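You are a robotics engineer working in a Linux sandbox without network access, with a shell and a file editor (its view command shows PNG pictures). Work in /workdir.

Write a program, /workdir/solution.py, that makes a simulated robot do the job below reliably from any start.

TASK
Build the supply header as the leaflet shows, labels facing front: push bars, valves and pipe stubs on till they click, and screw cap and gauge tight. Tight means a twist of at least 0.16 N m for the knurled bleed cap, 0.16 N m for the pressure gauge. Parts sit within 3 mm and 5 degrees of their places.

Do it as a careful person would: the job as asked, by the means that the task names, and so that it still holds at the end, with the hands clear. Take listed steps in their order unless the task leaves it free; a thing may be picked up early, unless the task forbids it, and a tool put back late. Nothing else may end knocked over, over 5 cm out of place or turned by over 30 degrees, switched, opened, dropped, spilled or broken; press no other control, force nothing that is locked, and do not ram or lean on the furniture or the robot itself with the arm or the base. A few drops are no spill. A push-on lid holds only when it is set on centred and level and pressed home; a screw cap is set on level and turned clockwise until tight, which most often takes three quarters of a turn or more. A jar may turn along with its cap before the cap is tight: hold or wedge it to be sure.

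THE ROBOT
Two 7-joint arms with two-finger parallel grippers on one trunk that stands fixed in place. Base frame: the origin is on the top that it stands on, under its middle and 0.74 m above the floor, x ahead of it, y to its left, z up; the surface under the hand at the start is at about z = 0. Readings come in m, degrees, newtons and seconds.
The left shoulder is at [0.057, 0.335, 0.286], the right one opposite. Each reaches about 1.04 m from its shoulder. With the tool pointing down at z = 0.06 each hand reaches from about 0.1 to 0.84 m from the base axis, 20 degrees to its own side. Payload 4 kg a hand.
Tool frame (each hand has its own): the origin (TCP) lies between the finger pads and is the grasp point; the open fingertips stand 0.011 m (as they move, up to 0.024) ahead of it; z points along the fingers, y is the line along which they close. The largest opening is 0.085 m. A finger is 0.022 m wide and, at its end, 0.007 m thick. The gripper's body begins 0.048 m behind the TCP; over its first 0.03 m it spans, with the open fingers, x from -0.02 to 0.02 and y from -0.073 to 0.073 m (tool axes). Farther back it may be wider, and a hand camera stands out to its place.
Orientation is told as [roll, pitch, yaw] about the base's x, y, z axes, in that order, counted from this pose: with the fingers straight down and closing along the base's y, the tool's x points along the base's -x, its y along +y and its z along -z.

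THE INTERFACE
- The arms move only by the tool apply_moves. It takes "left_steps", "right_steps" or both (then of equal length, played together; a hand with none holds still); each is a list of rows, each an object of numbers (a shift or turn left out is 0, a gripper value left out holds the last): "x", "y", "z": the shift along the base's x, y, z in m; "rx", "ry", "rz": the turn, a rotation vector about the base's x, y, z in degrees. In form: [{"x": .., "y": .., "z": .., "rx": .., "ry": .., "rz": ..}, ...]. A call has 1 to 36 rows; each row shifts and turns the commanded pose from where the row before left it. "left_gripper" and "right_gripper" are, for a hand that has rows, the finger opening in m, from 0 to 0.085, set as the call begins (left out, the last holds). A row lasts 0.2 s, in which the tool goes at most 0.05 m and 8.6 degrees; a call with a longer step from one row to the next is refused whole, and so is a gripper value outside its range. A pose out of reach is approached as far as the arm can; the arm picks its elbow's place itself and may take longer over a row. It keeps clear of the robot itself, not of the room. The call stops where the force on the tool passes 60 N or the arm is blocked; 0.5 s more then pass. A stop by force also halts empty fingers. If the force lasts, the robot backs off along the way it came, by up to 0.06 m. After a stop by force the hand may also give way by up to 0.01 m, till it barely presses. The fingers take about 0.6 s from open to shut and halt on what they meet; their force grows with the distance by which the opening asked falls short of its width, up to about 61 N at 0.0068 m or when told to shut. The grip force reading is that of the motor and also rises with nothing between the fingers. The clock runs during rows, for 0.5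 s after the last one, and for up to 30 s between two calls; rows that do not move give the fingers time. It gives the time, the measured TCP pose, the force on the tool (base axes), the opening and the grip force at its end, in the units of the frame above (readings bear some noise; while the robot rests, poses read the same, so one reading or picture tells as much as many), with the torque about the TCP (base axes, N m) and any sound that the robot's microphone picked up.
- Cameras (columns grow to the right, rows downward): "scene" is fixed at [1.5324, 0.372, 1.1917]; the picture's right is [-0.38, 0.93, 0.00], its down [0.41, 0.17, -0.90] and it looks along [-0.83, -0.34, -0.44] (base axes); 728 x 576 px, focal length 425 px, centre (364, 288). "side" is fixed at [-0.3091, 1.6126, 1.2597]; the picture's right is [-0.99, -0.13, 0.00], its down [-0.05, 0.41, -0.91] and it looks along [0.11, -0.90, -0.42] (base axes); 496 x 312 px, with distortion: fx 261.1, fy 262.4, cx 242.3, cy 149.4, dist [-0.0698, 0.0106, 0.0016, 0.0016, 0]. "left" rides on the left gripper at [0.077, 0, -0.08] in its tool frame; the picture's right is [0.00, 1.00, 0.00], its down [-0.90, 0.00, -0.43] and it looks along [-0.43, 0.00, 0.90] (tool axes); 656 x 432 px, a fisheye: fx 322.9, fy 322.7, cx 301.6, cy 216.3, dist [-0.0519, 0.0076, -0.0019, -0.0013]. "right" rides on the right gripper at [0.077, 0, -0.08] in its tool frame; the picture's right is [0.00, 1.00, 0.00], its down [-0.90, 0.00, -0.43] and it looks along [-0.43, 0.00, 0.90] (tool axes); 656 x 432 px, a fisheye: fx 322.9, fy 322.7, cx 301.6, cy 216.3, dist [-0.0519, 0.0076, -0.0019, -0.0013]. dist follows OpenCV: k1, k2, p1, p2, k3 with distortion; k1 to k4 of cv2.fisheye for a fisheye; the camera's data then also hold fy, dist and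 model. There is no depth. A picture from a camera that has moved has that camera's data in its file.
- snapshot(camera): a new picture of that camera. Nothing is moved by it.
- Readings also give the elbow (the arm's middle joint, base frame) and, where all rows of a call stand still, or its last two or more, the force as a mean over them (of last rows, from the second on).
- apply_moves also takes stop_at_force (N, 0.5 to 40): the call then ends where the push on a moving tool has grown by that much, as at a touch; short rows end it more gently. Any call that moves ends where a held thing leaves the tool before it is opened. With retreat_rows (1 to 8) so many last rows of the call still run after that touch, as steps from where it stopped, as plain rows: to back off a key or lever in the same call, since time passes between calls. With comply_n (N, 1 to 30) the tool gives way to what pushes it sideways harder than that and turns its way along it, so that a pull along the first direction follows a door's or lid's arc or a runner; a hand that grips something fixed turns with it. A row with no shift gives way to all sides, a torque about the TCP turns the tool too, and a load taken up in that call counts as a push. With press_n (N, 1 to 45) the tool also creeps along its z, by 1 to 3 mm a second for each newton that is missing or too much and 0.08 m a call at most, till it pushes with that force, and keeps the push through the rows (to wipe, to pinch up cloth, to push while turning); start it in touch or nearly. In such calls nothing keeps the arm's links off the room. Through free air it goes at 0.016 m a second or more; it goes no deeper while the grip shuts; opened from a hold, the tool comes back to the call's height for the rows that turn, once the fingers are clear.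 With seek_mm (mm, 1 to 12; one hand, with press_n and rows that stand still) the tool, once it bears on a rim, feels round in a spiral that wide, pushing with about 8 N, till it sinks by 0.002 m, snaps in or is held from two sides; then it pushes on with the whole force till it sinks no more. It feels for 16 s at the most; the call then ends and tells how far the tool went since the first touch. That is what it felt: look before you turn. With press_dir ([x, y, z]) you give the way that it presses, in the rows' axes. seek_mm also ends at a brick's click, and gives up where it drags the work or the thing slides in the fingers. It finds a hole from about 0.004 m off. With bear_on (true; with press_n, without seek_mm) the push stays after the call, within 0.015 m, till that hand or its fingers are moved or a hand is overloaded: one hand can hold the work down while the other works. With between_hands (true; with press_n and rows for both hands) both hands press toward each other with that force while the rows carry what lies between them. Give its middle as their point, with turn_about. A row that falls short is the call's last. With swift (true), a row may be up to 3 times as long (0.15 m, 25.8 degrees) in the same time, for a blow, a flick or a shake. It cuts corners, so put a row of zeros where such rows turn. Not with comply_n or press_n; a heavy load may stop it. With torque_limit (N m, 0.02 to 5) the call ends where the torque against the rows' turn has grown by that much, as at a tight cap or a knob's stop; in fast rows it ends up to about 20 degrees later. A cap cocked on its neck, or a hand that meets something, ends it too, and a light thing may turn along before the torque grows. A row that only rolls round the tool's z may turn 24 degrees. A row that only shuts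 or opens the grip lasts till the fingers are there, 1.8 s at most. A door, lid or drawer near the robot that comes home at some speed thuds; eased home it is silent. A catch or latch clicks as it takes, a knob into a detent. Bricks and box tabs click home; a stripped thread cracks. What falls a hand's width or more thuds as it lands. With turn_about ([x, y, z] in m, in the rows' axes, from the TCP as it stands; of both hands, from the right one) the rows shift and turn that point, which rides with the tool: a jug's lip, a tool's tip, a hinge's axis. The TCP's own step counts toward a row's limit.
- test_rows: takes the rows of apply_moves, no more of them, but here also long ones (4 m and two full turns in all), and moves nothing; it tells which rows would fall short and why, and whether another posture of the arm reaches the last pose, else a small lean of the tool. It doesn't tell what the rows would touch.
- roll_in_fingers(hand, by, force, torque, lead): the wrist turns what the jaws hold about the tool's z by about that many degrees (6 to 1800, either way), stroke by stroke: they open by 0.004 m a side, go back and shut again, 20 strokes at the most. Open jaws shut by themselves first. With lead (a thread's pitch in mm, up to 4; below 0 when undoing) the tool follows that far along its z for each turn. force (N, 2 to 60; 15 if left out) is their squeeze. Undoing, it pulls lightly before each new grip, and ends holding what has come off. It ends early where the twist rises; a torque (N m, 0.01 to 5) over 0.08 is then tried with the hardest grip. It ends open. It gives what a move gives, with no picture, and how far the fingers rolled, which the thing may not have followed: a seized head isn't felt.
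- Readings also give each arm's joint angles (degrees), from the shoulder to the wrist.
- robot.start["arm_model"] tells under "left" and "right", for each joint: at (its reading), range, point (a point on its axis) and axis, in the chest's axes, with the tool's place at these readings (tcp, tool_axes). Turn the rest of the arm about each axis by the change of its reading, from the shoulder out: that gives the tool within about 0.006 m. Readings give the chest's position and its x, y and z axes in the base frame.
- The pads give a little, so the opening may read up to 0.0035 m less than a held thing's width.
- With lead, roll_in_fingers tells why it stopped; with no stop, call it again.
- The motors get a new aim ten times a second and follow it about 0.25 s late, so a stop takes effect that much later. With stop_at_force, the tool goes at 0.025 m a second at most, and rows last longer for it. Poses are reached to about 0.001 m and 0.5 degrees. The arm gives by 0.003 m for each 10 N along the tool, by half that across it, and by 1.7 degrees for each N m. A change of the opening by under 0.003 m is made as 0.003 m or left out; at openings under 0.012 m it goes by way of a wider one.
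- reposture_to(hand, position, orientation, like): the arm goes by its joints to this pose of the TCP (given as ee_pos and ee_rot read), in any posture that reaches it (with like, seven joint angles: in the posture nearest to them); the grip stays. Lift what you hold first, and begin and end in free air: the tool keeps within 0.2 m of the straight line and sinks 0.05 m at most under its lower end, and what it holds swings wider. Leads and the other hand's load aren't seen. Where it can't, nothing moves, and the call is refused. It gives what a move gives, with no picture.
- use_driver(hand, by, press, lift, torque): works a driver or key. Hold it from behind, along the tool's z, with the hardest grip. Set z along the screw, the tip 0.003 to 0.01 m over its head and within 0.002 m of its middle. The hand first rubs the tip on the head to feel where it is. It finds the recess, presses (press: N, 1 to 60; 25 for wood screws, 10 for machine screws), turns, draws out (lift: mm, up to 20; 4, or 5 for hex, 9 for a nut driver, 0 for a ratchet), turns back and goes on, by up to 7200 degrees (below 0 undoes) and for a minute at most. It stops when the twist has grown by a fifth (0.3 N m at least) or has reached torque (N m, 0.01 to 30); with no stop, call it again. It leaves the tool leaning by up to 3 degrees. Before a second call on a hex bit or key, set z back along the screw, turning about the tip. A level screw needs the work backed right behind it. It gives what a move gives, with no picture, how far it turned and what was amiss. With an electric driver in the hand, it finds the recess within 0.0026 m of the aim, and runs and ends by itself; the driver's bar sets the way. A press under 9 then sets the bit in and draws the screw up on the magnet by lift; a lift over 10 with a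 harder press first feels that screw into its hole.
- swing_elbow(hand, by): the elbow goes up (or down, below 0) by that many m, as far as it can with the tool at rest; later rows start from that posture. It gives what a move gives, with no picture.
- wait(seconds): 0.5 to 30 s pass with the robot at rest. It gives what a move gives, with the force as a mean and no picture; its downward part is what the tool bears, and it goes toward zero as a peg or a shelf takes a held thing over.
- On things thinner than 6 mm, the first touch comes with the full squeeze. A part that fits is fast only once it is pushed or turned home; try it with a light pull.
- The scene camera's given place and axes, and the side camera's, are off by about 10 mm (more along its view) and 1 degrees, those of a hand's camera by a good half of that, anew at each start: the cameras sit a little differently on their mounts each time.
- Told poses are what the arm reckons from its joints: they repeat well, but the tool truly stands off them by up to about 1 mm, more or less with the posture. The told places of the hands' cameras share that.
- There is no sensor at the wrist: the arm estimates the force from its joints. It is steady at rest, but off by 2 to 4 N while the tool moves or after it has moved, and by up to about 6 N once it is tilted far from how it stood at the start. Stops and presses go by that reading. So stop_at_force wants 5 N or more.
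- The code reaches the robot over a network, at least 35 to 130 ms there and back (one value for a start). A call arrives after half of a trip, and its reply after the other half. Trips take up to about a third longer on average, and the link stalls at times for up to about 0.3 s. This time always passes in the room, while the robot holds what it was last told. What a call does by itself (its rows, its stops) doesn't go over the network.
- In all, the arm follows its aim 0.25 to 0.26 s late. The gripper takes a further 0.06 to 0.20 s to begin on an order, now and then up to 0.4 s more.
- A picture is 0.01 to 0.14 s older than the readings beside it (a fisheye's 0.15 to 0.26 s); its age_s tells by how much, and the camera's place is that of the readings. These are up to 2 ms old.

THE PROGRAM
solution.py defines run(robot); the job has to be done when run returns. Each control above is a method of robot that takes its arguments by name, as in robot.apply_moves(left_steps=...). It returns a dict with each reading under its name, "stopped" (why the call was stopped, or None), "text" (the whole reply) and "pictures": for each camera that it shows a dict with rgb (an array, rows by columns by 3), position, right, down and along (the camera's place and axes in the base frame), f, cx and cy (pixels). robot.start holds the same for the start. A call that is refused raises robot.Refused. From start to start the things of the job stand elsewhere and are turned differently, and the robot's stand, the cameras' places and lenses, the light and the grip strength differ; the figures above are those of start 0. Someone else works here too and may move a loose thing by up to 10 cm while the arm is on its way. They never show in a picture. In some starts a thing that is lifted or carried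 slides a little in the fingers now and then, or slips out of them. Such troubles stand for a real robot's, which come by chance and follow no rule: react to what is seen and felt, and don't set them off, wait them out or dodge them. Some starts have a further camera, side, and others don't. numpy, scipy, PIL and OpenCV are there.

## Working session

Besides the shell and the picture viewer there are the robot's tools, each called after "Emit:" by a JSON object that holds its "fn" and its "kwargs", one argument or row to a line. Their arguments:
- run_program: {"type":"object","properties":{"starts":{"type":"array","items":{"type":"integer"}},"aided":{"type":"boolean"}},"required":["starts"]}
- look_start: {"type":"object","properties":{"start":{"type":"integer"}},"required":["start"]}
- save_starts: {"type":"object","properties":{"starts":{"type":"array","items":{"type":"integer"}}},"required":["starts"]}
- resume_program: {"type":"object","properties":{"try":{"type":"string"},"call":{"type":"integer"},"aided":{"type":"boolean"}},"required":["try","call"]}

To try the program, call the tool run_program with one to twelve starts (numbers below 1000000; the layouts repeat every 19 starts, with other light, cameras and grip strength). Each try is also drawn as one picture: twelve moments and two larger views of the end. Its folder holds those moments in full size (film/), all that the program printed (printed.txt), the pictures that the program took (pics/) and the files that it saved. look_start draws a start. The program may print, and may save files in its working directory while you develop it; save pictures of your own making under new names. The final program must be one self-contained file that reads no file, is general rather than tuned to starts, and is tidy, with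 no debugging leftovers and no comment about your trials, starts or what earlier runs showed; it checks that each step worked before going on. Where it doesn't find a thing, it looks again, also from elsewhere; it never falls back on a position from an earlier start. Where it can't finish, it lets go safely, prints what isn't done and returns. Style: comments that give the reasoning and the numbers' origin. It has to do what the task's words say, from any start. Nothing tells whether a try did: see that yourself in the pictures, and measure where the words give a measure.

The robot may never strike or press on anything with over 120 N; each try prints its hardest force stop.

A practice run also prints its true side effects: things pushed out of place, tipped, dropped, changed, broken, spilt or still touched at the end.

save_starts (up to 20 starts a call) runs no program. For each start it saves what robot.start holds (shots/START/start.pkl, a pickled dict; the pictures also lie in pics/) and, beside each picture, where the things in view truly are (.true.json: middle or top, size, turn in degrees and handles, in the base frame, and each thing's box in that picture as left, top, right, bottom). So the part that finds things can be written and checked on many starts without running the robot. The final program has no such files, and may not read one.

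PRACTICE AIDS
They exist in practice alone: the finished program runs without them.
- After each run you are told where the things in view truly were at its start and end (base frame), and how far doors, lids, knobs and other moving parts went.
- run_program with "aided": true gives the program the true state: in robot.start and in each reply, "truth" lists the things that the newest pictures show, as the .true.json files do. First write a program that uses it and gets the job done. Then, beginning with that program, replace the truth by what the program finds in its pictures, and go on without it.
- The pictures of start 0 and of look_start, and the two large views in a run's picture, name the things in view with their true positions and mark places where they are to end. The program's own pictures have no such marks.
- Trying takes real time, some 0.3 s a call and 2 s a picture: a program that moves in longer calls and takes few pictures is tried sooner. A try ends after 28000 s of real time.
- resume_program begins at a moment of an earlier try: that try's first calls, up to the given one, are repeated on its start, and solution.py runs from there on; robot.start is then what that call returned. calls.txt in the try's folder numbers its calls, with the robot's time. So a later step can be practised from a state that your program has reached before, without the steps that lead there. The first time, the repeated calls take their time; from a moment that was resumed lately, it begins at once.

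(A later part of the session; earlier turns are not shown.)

View /tmp/a.png

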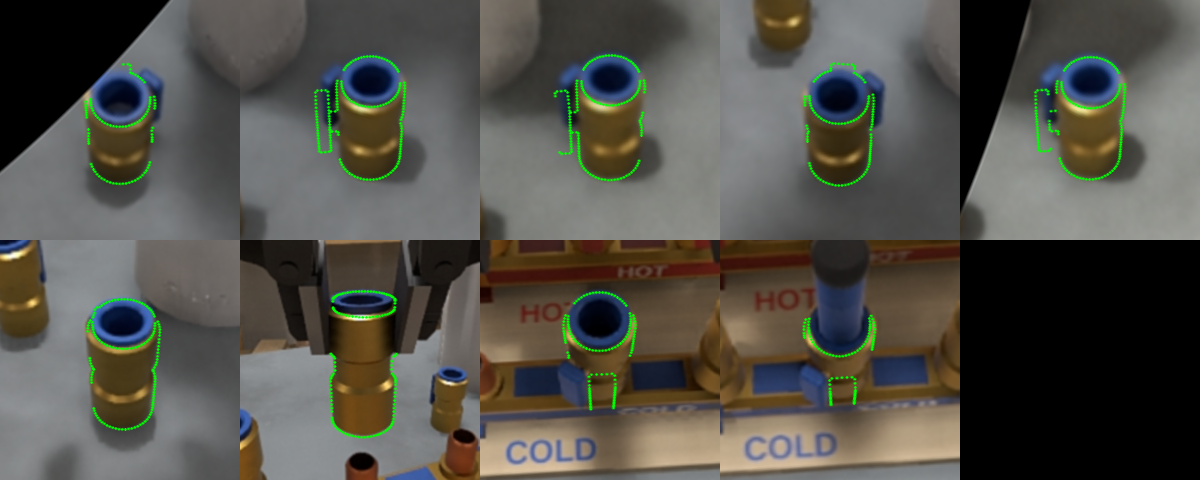

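```bash
cd /workdir; for s in 170 179 180 182 183; do echo == $s; grep -E "yaw -?[0-9.]+ true|TURN" runs/018_start$s/log.txt | grep -B1 -A1 TURN | cut -c1-150; done; grep -A12 "^[0-9]* 574" runs/018_start179/trace.txt | cut -c1-260 | head -8
```

```text
== 170
 691.6   yaw -2.8 true(-0.1 -1.2 0.0|yaw -1.0 tilt 0/0)
 702.8   TURN left cost 1.3 TURN from [0.219, 0.486, 0.082] lean 0 yaw -135 at [224. 486. 124.] by [0. 0. 0.] -1.0
 713.0   yaw -2.0 true(-0.9 -1.0 -0.1|yaw -1.0 tilt 1/0)
== 179
 563.4   yaw 2.7 true(0.5 0.2 -0.0|yaw 2.0 tilt 0/0)
 574.6   TURN left cost 0.7 TURN from [0.302, 0.185, 0.082] lean 0 yaw 135 at [307. 185. 124.] by [0. 0. 0.] -1.1
 584.2   yaw 2.3 true(-0.5 0.0 -0.1|yaw 2.0 tilt 1/0)
 595.3   TURN left cost 0.7 TURN from [0.303, 0.185, 0.082] lean 0 yaw 135 at [307. 185. 124.] by [0. 0. 0.] -1.1
 605.1   yaw 3.4 true(-0.6 -1.0 -0.1|yaw 2.0 tilt 1/0)
 616.5   TURN left cost 0.7 TURN from [0.303, 0.185, 0.082] lean 0 yaw 135 at [307. 185. 124.] by [0. 0. 0.] -1.1
 626.1   yaw 3.2 true(-0.3 0.1 0.3|yaw 2.0 tilt 1/0)
== 180
 747.2   yaw -4.8 true(-0.1 0.2 1.0|yaw -5.0 tilt 2/0)
 758.8   TURN left cost 4.7 TURN from [0.303, 0.429, 0.082] lean 0 yaw -150 at [307. 429. 124.] by [0. 0. 0.] -0.7
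 768.7   yaw -0.8 true(0.0 0.3 0.9|yaw -1.0 tilt 2/0)
--
 988.4   yaw -4.0 true(0.1 -0.7 0.4|yaw -2.1 tilt 0/0)
 999.5   TURN left cost 1.3 TURN from [0.219, 0.486, 0.082] lean 0 yaw -135 at [223. 486. 124.] by [0. 0. 0.] -1.0
1009.4   yaw -3.6 true(-1.0 -0.8 0.2|yaw -1.0 tilt 1/0)
1020.9   TURN left cost 1.3 TURN from [0.219, 0.486, 0.082] lean 0 yaw -135 at [223. 486. 124.] by [0. 0. 0.] -1.0
1030.8   yaw -3.1 true(-0.9 -1.1 0.4|yaw -1.0 tilt 1/0)
1042.2   TURN left cost 1.3 TURN from [0.219, 0.486, 0.082] lean 0 yaw -135 at [223. 486. 124.] by [0. 0. 0.] -1.0
1052.2   yaw -2.3 true(-0.8 -0.9 0.1|yaw -0.0 tilt 1/0)
--
1190.7   yaw -6.4 true(-0.9 -0.3 0.4|yaw -4.0 tilt 1/0)
1202.6   TURN left cost 5.3 TURN from [0.219, 0.486, 0.082] lean 0 yaw -135 at [223. 486. 124.] by [0. 0. 0.] -1.5
1212.5   yaw -3.0 true(-1.0 -1.1 0.4|yaw -1.0 tilt 1/0)
== 182
 481.0   yaw 2.5 true(-1.1 0.7 0.0|yaw 1.1 tilt 0/0)
 492.6   TURN right cost 0.2 TURN from [0.303, 0.07, 0.082] lean 0 yaw -135 at [307.  70. 124.] by [0. 0. 0.] -0.9
 502.3   yaw -1.4 true(0.2 0.7 0.0|yaw -0.9 tilt 1/0)
--
 613.2   yaw -3.3 true(-1.0 0.7 0.2|yaw -1.9 tilt 0/0)
 624.5   TURN left cost 4.7 TURN from [0.303, 0.07, 0.082] lean 0 yaw 135 at [307.  70. 124.] by [0. 0. 0.] -0.9
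 634.5   yaw 3.5 true(-0.0 0.7 0.0|yaw 1.1 tilt 0/0)
 645.7   TURN left cost 4.7 TURN from [0.303, 0.07, 0.082] lean 0 yaw 135 at [307.  70. 124.] by [0. 0. 0.] -0.9
 655.5   yaw 3.4 true(0.2 0.7 0.0|yaw 2.1 tilt 0/0)
 666.7   TURN left cost 4.7 TURN from [0.303, 0.07, 0.082] lean 0 yaw 135 at [307.  70. 124.] by [0. 0. 0.] -0.9
 676.3   yaw 0.3 true(-0.9 0.9 0.2|yaw 2.2 tilt 1/0)
== 183
1464.6   yaw -4.2 true(-0.9 -0.7 -0.7|yaw -4.0 tilt 0/0)
1476.5   TURN left cost 3.2 TURN from [0.22, 0.272, 0.083] lean 10 yaw 165 at [228. 271. 124.] by [ 0.  0. -0.] -1.0
1488.4   yaw 0.0 true(-0.6 -1.0 0.2|yaw 0.0 tilt 1/0)
236 574.6 apply_moves lx1[0.0, 0.0, 0.0, 0.0, 0.0, 0.0] left_gripper=0.0 -> p[306.3, 185.1, 123.6] r[0.3, -0.1, 135.0] F[-1.82, -0.37, 1.37] T[0.16, -0.4, 0.13] w0.0259 left joints allow a turn about the tool's z of: [250.0, -280.0] | stops so far: 1, the hard
237 575.3 apply_moves lx1[0.0, 0.0, -0.0, -0.0, -0.0, -2.7] -> p[306.3, 185.2, 123.6] r[0.1, -0.1, 132.2] F[-2.2, -1.3, -1.3] T[0.32, -0.35, 0.04] w0.0256 left joints allow a turn about the tool's z of: [250.0, -280.0] | stops so far: 1, the hardest at 60 N
238 576.3 apply_moves lx1[0.0, 0.0, 0.0, 0.0, 0.0, 0.0] left_gripper=0.039 -> p[306.3, 185.1, 123.5] r[0.1, -0.1, 132.2] F[-2.3, -1.61, -1.26] T[0.26, -0.31, 0.07] w0.0387 left joints allow a turn about the tool's z of: [250.0, -280.0] | stops so far: 1, the h
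239 578.2 apply_moves lx7[0.0, 0.0, 100.0, 0.0, 0.0, 0.0] -> p[306.4, 185.0, 224.0] r[0.0, 0.0, 132.2] F[-0.8, 0.9, -2.0] T[-0.24, -0.16, -0.24] w0.0387 left joints allow a turn about the tool's z of: [250.0, -190.0] | stops so far: 1, the hardest at 60 N
240 578.2 test_rows lx11[0.2, -0.2, -54.0, 0.0, 0.0, -132.2] ->  every row is in reach
241 583.1 apply_moves lx20[0.2, -0.2, -54.0, 0.0, 0.0, -132.2] left_gripper=0.06 -> p[306.6, 184.5, 169.4] r[0.2, 0.1, 0.0] F[0.2, -0.1, 0.4] T[-0.06, 0.02, 0.1] w0.0595 left joints allow a turn about the tool's z of: [120.0, -320.0] | stops so far: 1, the har
242 584.2 wait seconds=0.5 ->  stops so far: 1, the hardest at 60 N
243 584.2 snapshot camera=left ->  
```

```bash
cd /workdir; for s in 173 179; do echo == $s; grep -n -B3 -A3 -E "force on the tool|60 N" runs/018_start$s/trace.txt | cut -c1-420; done; echo; sed -n '/red bar/,/TROUBLE/p' runs/018_start180/log.txt | grep -v -E "^ *[0-9.]+     [a-z]" | cut -c1-200 | head -40; grep -v -E "^ *[0-9.]+     [a-z]" runs/018_start171/log.txt | awk '$1>120 && $1<185' | cut -c1-200
```

```text
== 173
63-63 110.1 snapshot camera=left ->  
64-64 111.3 apply_moves lx2[0.2, 0.8, -12.1, 0.1, 0.2, -0.4] -> p[223.1, 407.4, 86.6] r[-0.1, -30.3, -90.3] F[1.9, 0.3, -3.7] T[0.06, 0.31, -0.18] w0.026 left joints allow a turn about the tool's z of: [330.0, -240.0] | head pan, tilt: [42.9, 58.0]
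65-65 112.5 apply_moves lx3[0.2, -0.1, -10.0, 0.0, 0.0, 0.0] stop_at_force=7 -> p[224.2, 407.2, 76.3] r[0.0, -30.2, -90.3] F[2.5, 1.0, -5.0] T[-0.13, 0.18, -0.21] w0.026 left joints allow a turn about the tool's z of: [320.0, -240.0] | head pan, tilt: [42.9, 58.0]
66:66 114.4 apply_moves lx5[-0.9, 0.0, -23.7, 0.0, 0.0, 0.0] stop_at_force=7 -> p[223.1, 407.7, 55.4] r[-0.1, -30.2, -90.1] F[0.6, 2.8, -5.0] T[-0.63, 0.16, 0.04] w0.026 left joints allow a turn about the tool's z of: [320.0, -240.0] | head pan, tilt: [42.9, 58.0] | stopped in row 5 (left hand): the force on the tool changed by as much as was asked; the commanded pose now lies on the row's line, as far along as the t
67-67 116.6 apply_moves lx8[0.0, 0.0, 0.0, 0.0, 0.0, 0.0] press_n=32 press_dir=[0, 0, -1] -> p[223.1, 408.2, 54.3] r[-0.1, -30.5, -90.1] F[0.58, 3.74, 23.66] T[-0.41, 0.32, -0.11] w0.026 left joints allow a turn about the tool's z of: [320.0, -240.0] | head pan, tilt: [42.9, 58.0] | heard: snap
68-68 118.2 apply_moves lx1[0.0, 0.0, 0.0, 0.0, 0.0, 0.0] left_gripper=0.038 -> p[223.1, 408.2, 54.3] r[-0.1, -30.5, -90.1] F[0.76, 1.76, -1.77] T[-0.39, 0.15, 0.01] w0.0385 left joints allow a turn about the tool's z of: [320.0, -240.0] | head pan, tilt: [42.9, 58.0]
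69-69 120.0 apply_moves lx6[0.0, 0.0, 80.0, 0.0, 0.0, 0.0] -> p[222.7, 407.5, 123.5] r[0.0, -29.7, -90.1] F[1.2, 0.4, -3.3] T[-0.05, 0.22, -0.15] w0.0385 left joints allow a turn about the tool's z of: [330.0, -240.0] | head pan, tilt: [42.9, 58.0]
--
130-130 227.2 snapshot camera=right ->  
131-131 228.4 apply_moves rx2[-0.3, 0.3, -10.6, -0.2, -0.2, 0.2] -> p[222.7, 316.8, 116.0] r[0.4, -0.2, -104.8] F[0.0, -1.9, 0.3] T[0.22, 0.16, 0.13] w0.0421 right joints allow a turn about the tool's z of: [190.0, -190.0] | head pan, tilt: [42.9, 58.0]
132-132 229.4 apply_moves rx2[-0.1, 0.6, -9.6, 0.0, 0.0, 0.0] stop_at_force=7 -> p[222.8, 317.1, 107.0] r[0.4, -0.1, -104.8] F[-1.2, -2.4, -0.1] T[0.18, -0.1, 0.2] w0.0421 right joints allow a turn about the tool's z of: [190.0, -190.0] | head pan, tilt: [42.9, 58.0]
133:133 230.8 apply_moves rx3[-0.2, 0.2, -14.6, 0.0, 0.0, 0.0] stop_at_force=7 -> p[222.5, 317.0, 97.9] r[0.4, -0.2, -104.8] F[-0.9, -2.4, 1.1] T[0.28, -0.14, 0.05] w0.0421 right joints allow a turn about the tool's z of: [190.0, -190.0] | head pan, tilt: [42.9, 58.0] | stopped in row 3 (right hand): the force on the tool changed by as much as was asked; the commanded pose now lies on the row's line, as far along as 
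134-134 232.2 apply_moves rx4[0.0, 0.0, 0.0, 0.0, 0.0, 0.0] press_n=6 press_dir=[0, 0, -1] -> p[222.6, 317.0, 97.9] r[0.4, -0.2, -104.8] F[-1.94, -5.88, 4.62] T[0.23, -0.14, 0.05] w0.0421 right joints allow a turn about the tool's z of: [190.0, -190.0] | head pan, tilt: [42.9, 58.0]
135-135 296.8 roll_in_fingers hand=right by=1800 force=20 torque=0.35 lead=1.7 -> p[222.6, 316.7, 95.0] r[0.5, 0.3, 85.3] F[0.05, -1.53, -1.5] T[0.31, -0.02, 0.12] w0.0608 head pan, tilt: [42.9, 58.0] | fingers rolled: 890.0 | strokes: 6
136-136 333.2 roll_in_fingers hand=right by=1800 force=20 torque=0.35 lead=1.7 -> p[222.5, 316.6, 93.1] r[0.0, -0.5, -111.1] F[-1.65, -1.67, -0.13] T[0.26, -0.31, -0.05] w0.0608 head pan, tilt: [42.9, 58.0] | fingers rolled: 181.0 | strokes: 4 | stopped: the twist at the wrist rose to the torque asked for
--
153-153 363.6 snapshot camera=left ->  
154-154 364.8 apply_moves lx2[-0.4, -0.2, -12.0, -0.0, -0.1, -0.0] -> p[307.0, 316.8, 104.7] r[0.1, -0.3, -180.0] F[2.7, 2.5, 0.1] T[-0.24, 0.39, 0.04] w0.0276 left joints allow a turn about the tool's z of: [280.0, -270.0] | head pan, tilt: [42.9, 58.0]
155-155 366.0 apply_moves lx3[0.1, 0.4, -10.0, 0.0, 0.0, 0.0] stop_at_force=7 -> p[307.4, 317.5, 94.5] r[0.4, 0.0, -180.0] F[2.0, 0.7, -1.1] T[-0.01, 0.37, 0.01] w0.0276 left joints allow a turn about the tool's z of: [280.0, -270.0] | head pan, tilt: [42.9, 58.0]
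156:156 367.3 apply_moves lx3[-0.4, -0.2, -13.8, 0.0, 0.0, 0.0] stop_at_force=7 -> p[307.1, 317.2, 86.7] r[0.4, 0.0, 180.0] F[0.4, -0.5, 0.2] T[0.11, 0.14, 0.15] w0.0276 left joints allow a turn about the tool's z of: [280.0, -270.0] | head pan, tilt: [42.9, 58.0] | stopped in row 3 (left hand): the force on the tool changed by as much as was asked; the commanded pose now lies on the row's line, as far along as the t
157-157 368.6 apply_moves lx4[0.0, 0.0, 0.0, 0.0, 0.0, 0.0] press_n=6 press_dir=[0, 0, -1] -> p[307.1, 317.1, 86.6] r[0.4, 0.0, 180.0] F[-0.53, -0.53, 5.16] T[0.16, 0.17, 0.18] w0.0276 left joints allow a turn about the tool's z of: [280.0, -270.0] | head pan, tilt: [42.9, 58.0]
158-158 433.4 roll_in_fingers hand=left by=1800 force=20 torque=0.35 lead=1.7 -> p[307.3, 316.5, 83.7] r[0.2, 0.6, -80.5] F[2.16, -0.46, 0.3] T[-0.01, 0.28, -0.04] w0.0411 head pan, tilt: [42.9, 58.0] | fingers rolled: 980.0 | strokes: 6
159-159 457.8 roll_in_fingers hand=left by=1800 force=20 torque=0.35 lead=1.7 -> p[307.3, 317.1, 82.9] r[-0.1, -0.2, 53.9] F[0.77, -0.04, 0.21] T[-0.05, 0.18, 0.04] w0.0411 head pan, tilt: [42.9, 58.0] | fingers rolled: 95.0 | strokes: 3 | stopped: the twist at the wrist rose to the torque asked for
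--
175-175 483.3 snapshot camera=left ->  
176-176 484.7 apply_moves lx2[1.2, -0.8, -11.7, 0.2, -0.1, -0.0] -> p[307.9, 370.7, 130.4] r[0.5, -0.1, -17.0] F[0.9, 1.8, -1.5] T[-0.39, 0.15, 0.01] w0.0247 left joints allow a turn about the tool's z of: [360.0, -30.0] | head pan, tilt: [42.9, 58.0]
177-177 485.8 apply_moves lx3[-0.4, 0.4, -10.1, 0.0, 0.0, 0.0] stop_at_force=7 -> p[307.3, 371.0, 120.3] r[0.5, -0.1, -16.9] F[1.0, 1.0, -1.2] T[-0.11, 0.15, -0.02] w0.0247 left joints allow a turn about the tool's z of: [360.0, -120.0] | head pan, tilt: [42.9, 58.0]
178:178 487.5 apply_moves lx5[0.2, 0.1, -23.0, 0.0, 0.0, 0.0] stop_at_force=7 -> p[306.7, 370.7, 103.1] r[0.5, -0.1, -17.0] F[3.1, -0.8, -3.7] T[-0.07, 0.4, 0.02] w0.0247 left joints allow a turn about the tool's z of: [360.0, -120.0] | head pan, tilt: [42.9, 58.0] | stopped in row 5 (left hand): the force on the tool changed by as much as was asked; the commanded pose now lies on the row's line, as far along as the 
179-179 489.7 apply_moves lx8[0.0, 0.0, 0.0, 0.0, 0.0, 0.0] press_n=32 press_dir=[0, 0, -1] -> p[307.2, 371.0, 98.6] r[0.2, 0.1, -17.0] F[-2.23, -1.18, 23.79] T[-0.17, 0.82, -0.1] w0.0247 left joints allow a turn about the tool's z of: [360.0, -120.0] | head pan, tilt: [42.9, 58.0] | heard: snap
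180-180 491.1 apply_moves lx1[0.0, 0.0, 0.0, 0.0, 0.0, 0.0] left_gripper=0.039 -> p[307.2, 371.0, 98.5] r[0.1, 0.2, -17.0] F[1.65, -0.34, 0.72] T[0.04, 0.33, -0.09] w0.0387 left joints allow a turn about the tool's z of: [360.0, -120.0] | head pan, tilt: [42.9, 58.0]
181-181 492.8 apply_moves lx6[0.0, 0.0, 80.0, 0.0, 0.0, 0.0] -> p[307.8, 371.5, 167.5] r[0.6, -0.1, -17.0] F[0.3, 1.3, -1.5] T[-0.29, 0.22, -0.1] w0.0387 left joints allow a turn about the tool's z of: [330.0, -20.0] | head pan, tilt: [42.9, 58.0]
--
196-196 510.6 snapshot camera=left ->  
197-197 512.1 apply_moves lx2[0.1, -0.2, -11.5, 0.1, 0.3, 0.1] -> p[307.5, 428.8, 127.7] r[0.2, 0.3, -16.7] F[2.4, -0.4, -1.4] T[0.15, 0.4, -0.01] w0.026 left joints allow a turn about the tool's z of: [360.0, -130.0] | head pan, tilt: [42.9, 58.0]
198-198 513.1 apply_moves lx2[-0.1, -0.5, -9.3, 0.0, 0.0, 0.0] stop_at_force=7 -> p[306.9, 428.2, 118.4] r[0.2, 0.2, -16.7] F[2.3, -0.7, -0.5] T[0.07, 0.38, 0.05] w0.026 left joints allow a turn about the tool's z of: [360.0, -130.0] | head pan, tilt: [42.9, 58.0]
199:199 514.5 apply_moves lx5[0.4, 0.1, -23.0, 0.0, 0.0, 0.0] stop_at_force=7 -> p[307.6, 427.8, 106.5] r[0.2, 0.2, -16.8] F[1.0, 0.8, -7.3] T[-0.15, 0.1, -0.08] w0.026 left joints allow a turn about the tool's z of: [360.0, -130.0] | head pan, tilt: [42.9, 58.0] | stopped in row 5 (left hand): the force on the tool changed by as much as was asked; the commanded pose now lies on the row's line, as far along as the to
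200-200 516.7 apply_moves lx8[0.0, 0.0, 0.0, 0.0, 0.0, 0.0] press_n=32 press_dir=[0, 0, -1] -> p[307.9, 428.0, 96.0] r[0.1, -0.1, -16.7] F[-1.5, -1.44, 19.6] T[-0.3, 0.34, 0.16] w0.026 left joints allow a turn about the tool's z of: [360.0, -120.0] | head pan, tilt: [42.9, 58.0] | heard: snap
201-201 518.5 apply_moves lx1[0.0, 0.0, 0.0, 0.0, 0.0, 0.0] left_gripper=0.039 -> p[307.9, 428.0, 96.0] r[0.1, -0.2, -16.7] F[2.09, 0.97, 0.29] T[-0.14, 0.27, 0.11] w0.0393 left joints allow a turn about the tool's z of: [360.0, -130.0] | head pan, tilt: [42.9, 58.0]
202-202 520.3 apply_moves lx6[0.0, 0.0, 80.0, 0.0, 0.0, 0.0] -> p[307.9, 428.3, 165.5] r[0.2, 0.2, -16.8] F[0.5, 0.8, 1.3] T[-0.32, 0.15, -0.02] w0.0393 left joints allow a turn about the tool's z of: [320.0, -40.0] | head pan, tilt: [42.9, 58.0]
--
217-217 537.2 snapshot camera=left ->  
218-218 538.7 apply_moves lx2[0.3, 0.4, -11.5, -0.1, 0.0, 0.0] -> p[306.6, 485.4, 130.7] r[0.0, 0.2, -17.2] F[1.3, -1.0, -0.2] T[0.15, 0.13, 0.14] w0.0247 left joints allow a turn about the tool's z of: [360.0, -140.0] | head pan, tilt: [42.9, 58.0]
219-219 539.6 apply_moves lx2[0.3, 0.3, -9.7, 0.0, 0.0, 0.0] stop_at_force=7 -> p[307.4, 485.8, 121.1] r[0.0, 0.2, -17.2] F[1.5, 0.3, -1.5] T[-0.1, 0.2, 0.02] w0.0247 left joints allow a turn about the tool's z of: [360.0, -140.0] | head pan, tilt: [42.9, 58.0]
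220:220 541.0 apply_moves lx5[-0.5, -0.1, -23.1, 0.0, 0.0, 0.0] stop_at_force=7 -> p[306.8, 485.3, 112.2] r[-0.1, 0.2, -17.1] F[0.3, 0.3, 0.2] T[-0.05, 0.05, 0.0] w0.0247 left joints allow a turn about the tool's z of: [360.0, -140.0] | head pan, tilt: [42.9, 58.0] | stopped in row 4 (left hand): the force on the tool changed by as much as was asked; the commanded pose now lies on the row's line, as far along as the 
221-221 543.2 apply_moves lx8[0.0, 0.0, 0.0, 0.0, 0.0, 0.0] press_n=32 press_dir=[0, 0, -1] -> p[307.1, 485.6, 102.4] r[-0.4, 0.3, -17.2] F[-3.73, -2.43, 22.41] T[-0.36, 0.46, 0.13] w0.0247 left joints allow a turn about the tool's z of: [360.0, -120.0] | head pan, tilt: [42.9, 58.0]
222-222 545.4 apply_moves lx8[0.0, 0.0, 0.0, 0.0, 0.0, 0.0] press_n=40 press_dir=[0, 0, -1] -> p[307.1, 485.3, 98.6] r[-0.1, 0.2, -17.2] F[-7.16, -4.24, 36.38] T[-0.21, 0.27, 0.12] w0.0247 left joints allow a turn about the tool's z of: [360.0, -120.0] | head pan, tilt: [42.9, 58.0] | heard: snap
223-223 547.2 apply_moves lx1[0.0, 0.0, 0.0, 0.0, 0.0, 0.0] left_gripper=0.039 -> p[307.1, 485.2, 98.6] r[-0.1, 0.2, -17.2] F[-0.48, 0.26, 1.11] T[-0.13, -0.03, 0.12] w0.0387 left joints allow a turn about the tool's z of: [360.0, -140.0] | head pan, tilt: [42.9, 58.0]
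--
260-260 612.8 snapshot camera=left ->  
261-261 614.2 apply_moves lx2[-0.1, -1.1, -11.6, -0.1, 0.1, 0.0] -> p[308.1, 429.1, 182.8] r[-0.2, -10.2, -120.0] F[4.6, 2.1, 1.1] T[-0.36, 0.72, -0.02] w0.0164 left joints allow a turn about the tool's z of: [300.0, -150.0] | head pan, tilt: [42.9, 58.0]
262-262 615.4 apply_moves lx3[-0.0, 0.1, -10.4, 0.0, 0.0, 0.0] stop_at_force=7 -> p[308.4, 429.1, 172.3] r[-0.1, -10.1, -120.0] F[3.6, 0.8, 2.6] T[0.03, 0.59, 0.02] w0.0164 left joints allow a turn about the tool's z of: [300.0, -160.0] | head pan, tilt: [42.9, 58.0]
263:263 617.2 apply_moves lx5[-0.4, 0.1, -23.3, 0.0, 0.0, 0.0] stop_at_force=7 -> p[308.2, 428.8, 151.2] r[-0.2, -10.1, -120.0] F[3.6, 0.3, 1.3] T[-0.07, 0.44, 0.03] w0.0164 left joints allow a turn about the tool's z of: [300.0, -160.0] | head pan, tilt: [42.9, 58.0] | stopped in row 5 (left hand): the force on the tool changed by as much as was asked; the commanded pose now lies on the row's line, as far along as t
264-264 619.4 apply_moves lx8[0.0, 0.0, 0.0, 0.0, 0.0, 0.0] press_n=32 press_dir=[0, 0, -1] -> p[308.2, 428.5, 149.5] r[-0.2, -10.4, -120.0] F[-2.32, -1.79, 27.44] T[-0.22, 0.49, 0.03] w0.0164 left joints allow a turn about the tool's z of: [300.0, -230.0] | head pan, tilt: [42.9, 58.0] | heard: snap
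265-265 621.0 apply_moves lx1[0.0, 0.0, 0.0, 0.0, 0.0, 0.0] left_gripper=0.029 -> p[308.2, 428.4, 149.5] r[-0.2, -10.4, -120.0] F[0.21, -0.2, 0.47] T[-0.01, 0.12, 0.0] w0.0289 left joints allow a turn about the tool's z of: [300.0, -230.0] | head pan, tilt: [42.9, 58.0]
266-266 622.8 apply_moves lx6[0.0, 0.0, 80.0, 0.0, 0.0, 0.0] -> p[307.8, 429.1, 218.5] r[-0.2, -10.3, -120.0] F[2.9, 0.5, -2.8] T[0.0, 0.65, -0.18] w0.0289 left joints allow a turn about the tool's z of: [210.0, -150.0] | head pan, tilt: [42.9, 58.0]
--
302-302 683.2 snapshot camera=left ->  
303-303 684.7 apply_moves lx2[0.3, -0.3, -12.6, 0.1, 0.0, 0.3] -> p[226.0, 372.7, 143.6] r[0.4, -14.9, -162.8] F[0.9, 0.2, -1.6] T[0.01, 0.03, 0.01] w0.0252 left joints allow a turn about the tool's z of: [290.0, -180.0] | head pan, tilt: [42.9, 58.0]
304-304 685.6 apply_moves lx2[0.6, -0.1, -9.2, 0.0, 0.0, 0.0] stop_at_force=7 -> p[227.4, 372.6, 135.3] r[0.4, -14.9, -162.8] F[1.0, 0.6, -2.0] T[-0.02, 0.26, 0.07] w0.0252 left joints allow a turn about the tool's z of: [290.0, -180.0] | head pan, tilt: [42.9, 58.0]
305:305 687.1 apply_moves lx5[-0.8, -0.0, -23.9, 0.0, 0.0, 0.0] stop_at_force=7 -> p[226.0, 372.1, 122.8] r[0.4, -14.8, -162.7] F[2.3, -0.3, -5.9] T[-0.02, 0.3, 0.04] w0.0252 left joints allow a turn about the tool's z of: [290.0, -270.0] | head pan, tilt: [42.9, 58.0] | stopped in row 4 (left hand): the force on the tool changed by as much as was asked; the commanded pose now lies on the row's line, as far along as 
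306-306 689.2 apply_moves lx8[0.0, 0.0, 0.0, 0.0, 0.0, 0.0] press_n=32 press_dir=[0, 0, -1] -> p[226.3, 372.1, 112.3] r[0.3, -15.1, -162.8] F[-0.39, -1.91, 20.36] T[0.01, 0.58, 0.07] w0.0252 left joints allow a turn about the tool's z of: [290.0, -280.0] | head pan, tilt: [42.9, 58.0] | heard: snap
307-307 690.6 apply_moves lx1[0.0, 0.0, 0.0, 0.0, 0.0, 0.0] left_gripper=0.039 -> p[226.3, 372.1, 112.2] r[0.3, -15.1, -162.8] F[2.42, 0.11, 0.95] T[0.04, 0.47, 0.03] w0.0393 left joints allow a turn about the tool's z of: [290.0, -280.0] | head pan, tilt: [42.9, 58.0]
308-308 692.4 apply_moves lx6[0.0, 0.0, 80.0, 0.0, 0.0, 0.0] -> p[227.1, 372.3, 182.8] r[0.3, -14.9, -162.7] F[2.8, 0.9, -1.9] T[-0.14, 0.44, -0.09] w0.0393 left joints allow a turn about the tool's z of: [180.0, -170.0] | head pan, tilt: [42.9, 58.0]
--
325-325 719.9 snapshot camera=left ->  
326-326 721.5 apply_moves lx2[-0.5, 0.8, -11.4, 0.2, 0.3, -0.1] -> p[222.8, 428.8, 132.1] r[0.0, 15.5, -16.9] F[0.1, 1.7, 0.3] T[-0.09, 0.03, 0.24] w0.0247 left joints allow a turn about the tool's z of: [360.0, -140.0] | head pan, tilt: [42.9, 58.0]
327-327 722.6 apply_moves lx3[0.6, -0.0, -10.1, 0.0, 0.0, 0.0] stop_at_force=7 -> p[223.3, 428.2, 121.4] r[0.0, 15.4, -16.9] F[1.5, 0.8, -1.6] T[0.0, 0.26, 0.33] w0.0247 left joints allow a turn about the tool's z of: [360.0, -150.0] | head pan, tilt: [42.9, 58.0]
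< truncated lines 69-472 >
...0.1] F[-0.6, -0.8, -1.1] T[0.22, 0.08, 0.05] w0.0163 left joints allow a turn about the tool's z of: [170.0, -190.0] | stops so far: 1, the hardest at 60 N
409:409 885.1 wait seconds=0.5 ->  stops so far: 1, the hardest at 60 N
410-410 885.1 snapshot camera=left ->  
411:411 886.6 apply_moves lx2[-0.8, -0.6, -12.0, -0.1, -0.3, 0.0] -> p[222.3, 70.8, 183.5] r[-0.2, 0.1, 120.0] F[-0.8, -2.1, -0.7] T[0.37, -0.01, -0.02] w0.0163 left joints allow a turn about the tool's z of: [180.0, -190.0] | stops so far: 1, the hardest at 60 N
412:412 887.7 apply_moves lx3[-0.5, 0.0, -10.2, 0.0, 0.0, 0.0] stop_at_force=7 -> p[222.2, 70.4, 172.7] r[-0.2, 0.0, 120.0] F[-1.0, -0.7, 0.8] T[0.2, -0.08, 0.18] w0.0163 left joints allow a turn about the tool's z of: [180.0, -230.0] | stops so far: 1, the hardest at 60 N
413:413 889.6 apply_moves lx5[-0.3, 0.3, -22.8, 0.0, 0.0, 0.0] stop_at_force=7 -> p[222.0, 71.1, 152.1] r[-0.1, 0.4, 120.0] F[-0.3, -0.4, 0.7] T[0.08, -0.05, 0.23] w0.0163 left joints allow a turn about the tool's z of: [260.0, -230.0] | stops so far: 1, the hardest at 60 N | stopped in row 5 (left hand): the force on the tool changed by as much as was asked; the commanded pose now lies on the row's line, as far alon
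414:414 891.8 apply_moves lx8[0.0, 0.0, 0.0, 0.0, 0.0, 0.0] press_n=32 press_dir=[0, 0, -1] -> p[223.0, 70.6, 150.7] r[-0.1, 0.6, 120.0] F[-1.68, 4.25, 27.47] T[0.28, 0.02, 0.1] w0.0163 left joints allow a turn about the tool's z of: [260.0, -230.0] | heard: snap | stops so far: 1, the hardest at 60 N
415:415 893.1 apply_moves lx1[0.0, 0.0, 0.0, 0.0, 0.0, 0.0] left_gripper=0.029 -> p[222.9, 70.8, 150.7] r[-0.1, 0.6, 120.0] F[-1.5, -1.17, -0.56] T[0.21, -0.17, 0.06] w0.0288 left joints allow a turn about the tool's z of: [260.0, -230.0] | stops so far: 1, the hardest at 60 N
416:416 894.9 apply_moves lx6[0.0, 0.0, 80.0, 0.0, 0.0, 0.0] -> p[221.2, 71.2, 218.4] r[-0.2, 0.2, 120.0] F[-0.2, -0.4, -1.3] T[0.04, 0.06, -0.12] w0.0288 left joints allow a turn about the tool's z of: [170.0, -180.0] | stops so far: 1, the hardest at 60 N
417-417 894.9 test_rows lx10[0.8, -0.3, -7.9, 0.2, 0.1, -120.0] ->  every row is in reach
418:418 899.5 apply_moves lx18[0.8, -0.3, -7.9, 0.2, 0.1, -120.0] left_gripper=0.06 -> p[222.9, 71.2, 210.4] r[0.0, 0.1, -0.1] F[-0.7, -2.0, -0.7] T[0.37, -0.13, 0.12] w0.0602 left joints allow a turn about the tool's z of: [50.0, -300.0] | stops so far: 1, the hardest at 60 N
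419:419 900.6 wait seconds=0.5 ->  stops so far: 1, the hardest at 60 N
420-420 900.6 snapshot camera=left ->  
421-421 900.6 test_rows lx17[-0.1, 56.9, -59.7, -0.1, 0.0, 120.0] ->  every row is in reach
422:422 906.0 apply_moves lx16[-110.0, -229.7, -64.0, 0.0, -0.1, 100.4] left_gripper=0.029 -> p[113.2, -158.9, 146.5] r[0.0, -0.1, 100.5] F[-2.1, -0.7, -1.1] T[0.2, -0.12, -0.04] w0.0288 left joints allow a turn about the tool's z of: [230.0, -140.0] | stops so far: 1, the hardest at 60 N
423:423 907.0 wait seconds=0.5 ->  stops so far: 1, the hardest at 60 N
424-424 907.0 snapshot camera=left ->  
425:425 910.8 apply_moves lx16[-0.9, 0.4, -79.0, -0.1, -0.1, 0.0] stop_at_force=10 -> p[112.0, -158.9, 66.7] r[0.1, -0.1, 100.4] F[-1.6, -1.3, 0.9] T[0.26, -0.19, 0.11] w0.0288 left joints allow a turn about the tool's z of: [230.0, -100.0] | stops so far: 1, the hardest at 60 N
426:426 911.8 apply_moves lx1[0.0, 0.0, 0.0, 0.0, 0.0, 0.0] left_gripper=0.0 -> p[111.7, -158.4, 67.2] r[0.0, 0.1, 100.4] F[-0.92, -1.36, 0.85] T[0.24, -0.18, 0.07] w0.0163 left joints allow a turn about the tool's z of: [230.0, -100.0] | stops so far: 1, the hardest at 60 N
427:427 912.7 apply_moves lx2[0.0, 0.0, 30.0, 0.0, 0.0, 0.0] -> p[111.8, -158.7, 97.0] r[0.0, 0.1, 100.4] F[-1.5, -0.5, -1.7] T[-0.01, 0.02, -0.09] w0.0163 left joints allow a turn about the tool's z of: [230.0, -120.0] | stops so far: 1, the hardest at 60 N
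428-428 912.7 test_rows lx8[111.1, 286.7, 54.5, -0.1, 0.1, 19.6] ->  every row is in reach
429:429 916.6 apply_moves lx16[111.1, 286.7, 98.9, -0.1, 0.1, 19.6] -> p[222.7, 128.5, 196.2] r[0.0, 0.1, 120.0] F[-1.6, -1.5, 0.4] T[0.29, -0.11, 0.09] w0.0163 left joints allow a turn about the tool's z of: [160.0, -180.0] | stops so far: 1, the hardest at 60 N
430:430 917.7 wait seconds=0.5 ->  stops so far: 1, the hardest at 60 N
431-431 917.7 snapshot camera=left ->  
432:432 919.2 apply_moves lx2[-0.6, -0.8, -11.5, -0.1, 0.0, 0.1] -> p[222.2, 127.2, 184.4] r[0.0, 0.0, 119.9] F[0.2, -0.2, 0.5] T[0.05, 0.16, 0.18] w0.0163 left joints allow a turn about the tool's z of: [160.0, -190.0] | stops so far: 1, the hardest at 60 N
433:433 920.1 apply_moves lx2[-0.1, 0.3, -9.9, 0.0, 0.0, 0.0] stop_at_force=7 -> p[221.6, 127.3, 174.8] r[0.0, 0.1, 119.9] F[-0.4, -0.7, -0.3] T[0.11, 0.0, 0.1] w0.0163 left joints allow a turn about the tool's z of: [160.0, -190.0] | stops so far: 1, the hardest at 60 N
434:434 922.0 apply_moves lx5[0.4, 0.2, -23.7, 0.0, 0.0, 0.0] stop_at_force=7 -> p[222.2, 127.9, 153.1] r[0.0, 0.1, 119.9] F[-1.0, -0.6, 1.0] T[0.24, -0.04, 0.12] w0.0163 left joints allow a turn about the tool's z of: [160.0, -240.0] | stops so far: 1, the hardest at 60 N | stopped in row 5 (left hand): the force on the tool changed by as much as was asked; the commanded pose now lies on the row's line, as far along
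435:435 924.1 apply_moves lx8[0.0, 0.0, 0.0, 0.0, 0.0, 0.0] press_n=32 press_dir=[0, 0, -1] -> p[223.1, 127.6, 152.0] r[0.0, 0.1, 119.9] F[-2.99, 4.76, 27.81] T[0.41, 0.09, 0.21] w0.0163 left joints allow a turn about the tool's z of: [170.0, -250.0] | heard: snap | stops so far: 1, the hardest at 60 N
436:436 925.5 apply_moves lx1[0.0, 0.0, 0.0, 0.0, 0.0, 0.0] left_gripper=0.029 -> p[223.1, 127.7, 151.9] r[0.0, 0.2, 119.9] F[-1.23, -0.7, -0.09] T[0.19, -0.02, 0.19] w0.0291 left joints allow a turn about the tool's z of: [170.0, -250.0] | stops so far: 1, the hardest at 60 N
437:437 927.2 apply_moves lx6[0.0, 0.0, 80.0, 0.0, 0.0, 0.0] -> p[222.4, 127.2, 219.9] r[0.0, 0.3, 119.9] F[-1.8, -0.9, -0.7] T[0.17, -0.08, -0.15] w0.0291 left joints allow a turn about the tool's z of: [160.0, -180.0] | stops so far: 1, the hardest at 60 N
438-438 927.2 test_rows lx10[-0.5, 0.5, -9.1, 0.2, -0.1, -119.9] ->  every row is in reach
439:439 931.9 apply_moves lx18[-0.5, 0.5, -9.1, 0.2, -0.1, -119.9] left_gripper=0.06 -> p[222.4, 127.4, 210.7] r[0.0, 0.0, 0.1] F[-0.9, -1.8, -0.1] T[0.24, 0.06, 0.0] w0.0602 left joints allow a turn about the tool's z of: [40.0, -300.0] | stops so far: 1, the hardest at 60 N
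440:440 933.0 wait seconds=0.5 ->  stops so far: 1, the hardest at 60 N
441-441 933.0 snapshot camera=left ->  
442:442 935.5 apply_moves lx4[0.0, 0.0, 169.4, 0.0, 0.0, -0.0] -> p[221.8, 128.3, 380.1] r[-0.1, -0.1, 0.2] F[-0.7, -0.4, -1.7] T[0.01, -0.02, -0.11] w0.0602 left joints allow a turn about the tool's z of: [120.0, -300.0] | stops so far: 1, the hardest at 60 N
443:443 945.3 reposture_to hand=left position=[0.164, 0.916, 0.38] orientation=[0.0, 0.0, -40.0] like=[-77.009, 45.436, 14.301, 24.483, -10.863, 110.625, -56.682] -> p[163.2, 916.3, 379.8] r[0.0, 0.1, -39.8] F[-0.4, -1.4, -0.7] T[0.34, -0.02, 0.02] w0.0602 stops so far: 1, the hardest at 60 N
444-444 945.3 test_rows lx2[0.4, 0.1, -29.8, -0.1, -0.1, -0.2] ->  every row is in reach
445:445 946.3 apply_moves lx2[0.4, 0.1, -29.8, -0.1, -0.1, -0.2] -> p[164.1, 916.5, 350.0] r[0.0, 0.0, -40.0] F[-0.1, -1.7, -1.3] T[0.31, 0.15, 0.05] w0.0602 left joints allow a turn about the tool's z of: [240.0, -130.0] | stops so far: 1, the hardest at 60 N
446-446 946.3 test_rows rx21[-165.4, 668.8, -248.9, -22.7, 19.6, -94.6] ->  every row is in reach
447:447 951.1 apply_moves rx18[-274.4, 280.2, -253.4, -22.6, 19.7, 28.9] right_gripper=0.029 -> p[114.4, -207.0, 146.3] r[0.0, -30.2, -116.4] F[1.2, -0.4, 1.8] T[0.31, 0.12, 0.01] w0.0291 right joints allow a turn about the tool's z of: [180.0, -250.0] | stops so far: 1, the hardest at 60 N
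448:448 952.2 wait seconds=0.5 ->  stops so far: 1, the hardest at 60 N
449-449 952.2 snapshot camera=right ->  
450:450 956.2 apply_moves rx17[0.2, 1.4, -80.8, -0.0, 0.0, -0.0] stop_at_force=10 -> p[114.6, -204.4, 64.7] r[0.0, -30.1, -116.4] F[1.5, -0.3, 1.0] T[0.2, 0.03, 0.08] w0.0291 right joints allow a turn about the tool's z of: [220.0, -280.0] | stops so far: 1, the hardest at 60 N
451:451 957.4 apply_moves rx1[0.0, 0.0, 0.0, 0.0, 0.0, 0.0] right_gripper=0.0 -> p[114.5, -204.4, 64.7] r[0.0, -30.1, -116.4] F[1.54, -0.32, 0.92] T[0.18, 0.01, 0.09] w0.0163 right joints allow a turn about the tool's z of: [220.0, -280.0] | stops so far: 1, the hardest at 60 N
452:452 958.3 apply_moves rx2[0.0, 0.0, 30.0, 0.0, 0.0, 0.0] -> p[115.0, -204.4, 95.2] r[0.0, -30.1, -116.5] F[1.2, -0.6, 0.8] T[0.28, 0.22, 0.08] w0.0163 right joints allow a turn about the tool's z of: [220.0, -290.0] | stops so far: 1, the hardest at 60 N
453-453 958.3 test_rows rx11[109.4, 386.2, 53.9, -0.1, -0.0, -123.5] ->  every row is in reach
454:454 963.6 apply_moves rx23[109.4, 386.2, 98.3, -0.1, -0.0, -123.5] -> p[224.9, 181.5, 192.9] r[0.1, -30.1, 120.0] F[-0.2, -0.6, -0.3] T[0.24, -0.13, -0.05] w0.0163 right joints allow a turn about the tool's z of: [90.0, -350.0] | stops so far: 1, the hardest at 60 N
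455:455 964.7 wait seconds=0.5 ->  stops so far: 1, the hardest at 60 N
456-456 964.7 snapshot camera=right ->  
457:457 966.0 apply_moves rx2[-0.5, 0.4, -11.3, 0.2, 0.0, -0.2] -> p[223.6, 182.2, 181.3] r[0.1, -30.0, 120.1] F[0.5, -0.1, 0.8] T[-0.01, -0.05, -0.03] w0.0163 right joints allow a turn about the tool's z of: [90.0, -350.0] | stops so far: 1, the hardest at 60 N
458:458 966.9 apply_moves rx2[0.8, -0.5, -9.6, 0.0, 0.0, 0.0] stop_at_force=7 -> p[225.2, 181.3, 171.3] r[0.1, -30.2, 119.9] F[0.8, -0.1, -0.6] T[-0.13, -0.12, 0.05] w0.0163 right joints allow a turn about the tool's z of: [90.0, -350.0] | stops so far: 1, the hardest at 60 N
459:459 968.8 apply_moves rx5[-0.8, 0.2, -23.0, 0.0, 0.0, 0.0] stop_at_force=7 -> p[224.1, 181.6, 150.5] r[-0.3, -30.3, 120.0] F[0.8, 0.9, 0.6] T[-0.11, -0.07, 0.1] w0.0163 right joints allow a turn about the tool's z of: [100.0, -350.0] | stops so far: 1, the hardest at 60 N | stopped in row 5 (right hand): the force on the tool changed by as much as was asked; the commanded pose now lies on the row's line, as far a
460:460 971.0 apply_moves rx8[0.0, 0.0, 0.0, 0.0, 0.0, 0.0] press_n=32 press_dir=[0, 0, -1] -> p[224.7, 182.1, 148.8] r[-0.4, -30.4, 120.1] F[-0.1, -6.96, 26.32] T[-0.55, 0.26, 0.09] w0.0163 right joints allow a turn about the tool's z of: [100.0, -350.0] | heard: snap | stops so far: 1, the hardest at 60 N
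461:461 972.5 apply_moves rx1[0.0, 0.0, 0.0, 0.0, 0.0, 0.0] right_gripper=0.029 -> p[224.7, 182.1, 148.7] r[-0.2, -30.4, 120.0] F[1.92, -0.08, 0.49] T[-0.16, 0.18, 0.04] w0.0291 right joints allow a turn about the tool's z of: [100.0, -350.0] | stops so far: 1, the hardest at 60 N
462:462 974.4 apply_moves rx6[0.0, 0.0, 80.0, 0.0, 0.0, 0.0] -> p[223.7, 181.3, 212.1] r[-0.3, -30.3, 120.0] F[0.6, 0.1, -0.8] T[0.04, -0.04, -0.05] w0.0291 right joints allow a turn about the tool's z of: [80.0, -350.0] | stops so far: 1, the hardest at 60 N
463-463 974.4 test_rows rx19[-1.1, 3.3, -1.6, 10.8, -6.4, 240.1] ->  every row is in reach
464:464 983.1 apply_moves rx36[-1.1, 3.3, -1.6, 10.8, -6.4, 240.1] right_gripper=0.06 -> p[223.3, 184.9, 211.5] r[0.1, -0.1, -0.3] F[0.2, 0.9, -1.1] T[0.01, 0.01, 0.05] w0.0602 right joints allow a turn about the tool's z of: [310.0, -110.0] | stops so far: 1, the hardest at 60 N
465:465 984.2 wait seconds=0.5 ->  stops so far: 1, the hardest at 60 N
466-466 984.2 snapshot camera=right ->  
467-467 984.2 test_rows rx14[165.9, -671.5, 188.4, 0.0, 0.1, -144.6] ->  every row is in reach
468:468 990.9 apply_moves rx27[165.9, -671.5, 188.4, 0.0, 0.1, -144.6] -> p[388.7, -486.3, 401.9] r[-0.1, 0.2, -144.7] F[-0.2, 1.6, 0.7] T[-0.06, -0.17, -0.23] w0.0602 right joints allow a turn about the tool's z of: [230.0, -170.0] | stops so far: 1, the hardest at 60 N

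  63.2       ends 1 0.02
  63.2       ends 1 -0.0
  63.2       ends 1 0.01
  63.2       ends 1 0.01
  63.2       ends 1 -0.01
  63.2       ends 1 -0.0
  63.2       ends 1 0.02
  63.2       ends 1 0.01
  63.2       ends 1 -0.0
  63.2 survey 17 [('blue valve', [0.128, 0.503, 0.012])]
  63.2 red bar left cost 1.5 from [0.404, 0.521, 0.025] lean 0/0 yaw -66/-90 w 26 tip 3 seat
 102.8   locate 0.61 0.78 (0.3 -0.4 -0.3|0.0 0.0 0.2) true(0.1 -0.1 0.2|yaw 0.2 tilt 0/0)
 108.0   grip (-1.1 0.2 0.3|0.0 -0.3 0.0) -0.2
 112.3   hand col 0.38 loose 0.22 (-0.1 0.2 -0.1|0.1 0.5 0.2) true(-0.8 -31.0 0.5|yaw -0.1 tilt 0/0)
 112.3   header 0.91 (0.4 -0.3 -0.6|-0.0 -0.0 -0.1)
 114.6   above (0.5 0.2 23.0|0.1 0.1 0.0) true(-0.6 -31.4 -0.5|yaw 0.0 tilt 0/0)
 116.5   touch (-0.6 0.1 1.6|-0.7 0.2 0.2) [ 1.5  0.2 -1.9]
 118.7   press 32 False (-0.1 -0.0 1.5|-0.4 0.1 0.1) [-0.68 -0.18 25.91]
 120.8   press 40 False (-0.2 -0.0 1.4|-0.3 0.0 0.1) [-1.26 -0.83 35.09]
 134.0   TOP 30 False (0.2 0.5 25.5|-0.3 0.0 -0.1) [-4.19 -2.21 28.9 ]
 137.6   TOP 45 False (0.2 0.7 25.5|-0.5 -0.1 -0.1) [-5.8  -4.04 44.43]
 139.4 TROUBLE the red bar did not click
 211.5   perched? red bar 0.22 0.33
 211.5   perched? blue bar 0.05 0.28
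 211.5       ends 1 0.01
 211.5       ends 1 0.01
 211.5       ends 1 0.01
 211.5       ends 1 -0.0
 211.5       ends 1 0.01
 211.5       ends 1 -0.01
 211.5       ends 1 -0.01
 211.5       ends 1 -0.04
 211.5 survey 17 [('blue valve', [0.128, 0.502, 0.012])]
 211.5 red bar left cost 2.2 from [0.306, 0.371, 0.054] lean 20/15 yaw -90/-90 w 26 tip 6 seat
 253.9   locate 0.67 0.79 (0.3 0.1 -0.3|0.0 -0.0 -0.1) true(0.4 -0.2 -0.7|yaw 0.0 tilt 5/5)
 259.0   grip (0.1 1.4 0.3|-0.1 0.1 0.2) -0.2
 262.3   hand col 0.82 loose 0.55 (0.1 0.5 -0.5|-0.0 -0.5 -0.4) true(0.2 -0.5 -0.7|yaw 0.2 tilt 0/0)
 262.3   header 0.93 (0.1 -0.1 0.4|-0.0 -0.0 0.0)
 264.7   above (-0.2 -0.5 22.7|0.3 -0.1 -0.2) true(-0.1 -0.6 -0.5|yaw 0.2 tilt 0/0)
 266.5   touch (-0.1 0.5 1.8|0.1 -0.1 -0.2) [ 2.  -0.3 -1. ]
 135.7   locate 0.76 0.84 (-0.3 0.1 -0.1|-0.0 0.0 -0.0) true(-0.1 -0.2 0.1|yaw 0.3 tilt 0/0)
 141.0   grip (0.0 0.2 -0.6|-0.3 -0.0 -0.2) -0.2
 146.0   hand col 0.73 loose 0.75 (-0.1 -0.6 6.1|-0.1 0.1 0.2) true(0.1 0.4 -6.5|yaw 0.1 tilt 0/0)
 146.0   SLID
 146.0   header 0.7 (0.3 -0.2 0.0|-0.0 -0.0 0.2)
 148.2   above (0.4 -0.7 23.3|0.1 -0.2 0.1) true(0.8 -0.1 -0.0|yaw -0.2 tilt 0/0)
 149.7   touch (-0.5 0.5 1.5|0.2 -0.2 0.0) [ 1.5 -0.3  0.7]
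 151.9   press 32 False (-0.3 0.8 1.1|0.2 -0.2 0.1) [-1.48 -9.03 23.2 ]
 154.0   press 40 False (-0.3 0.7 1.0|0.4 -0.2 0.1) [ -3.1  -13.71  34.73]
 168.7   TOP 30 False (0.2 -0.1 1.0|0.4 0.0 0.0) [-2.14 -8.37 27.39]
 172.3   TOP 45 True (-0.0 -0.9 0.1|0.3 0.1 -0.0) [ -4.23 -17.28  43.97]
 175.1   header 0.88 (-0.1 0.1 -0.5|0.0 -0.0 -0.0)
 175.1   inspect 0.85 0.7 true(0.4 0.1 0.8|yaw -0.0 tilt 0/0)
 175.1 gauge right cost 1.0 from [0.307, -0.03, 0.017] lean 0/0 yaw -90/-105 w 42 tip 13 seat
 180.2   locate 0.81 0.86 (-0.1 -0.3 -0.1|0.0 0.0 -0.0) true(-0.3 0.7 0.6|yaw 0.0 tilt 0/0)
```

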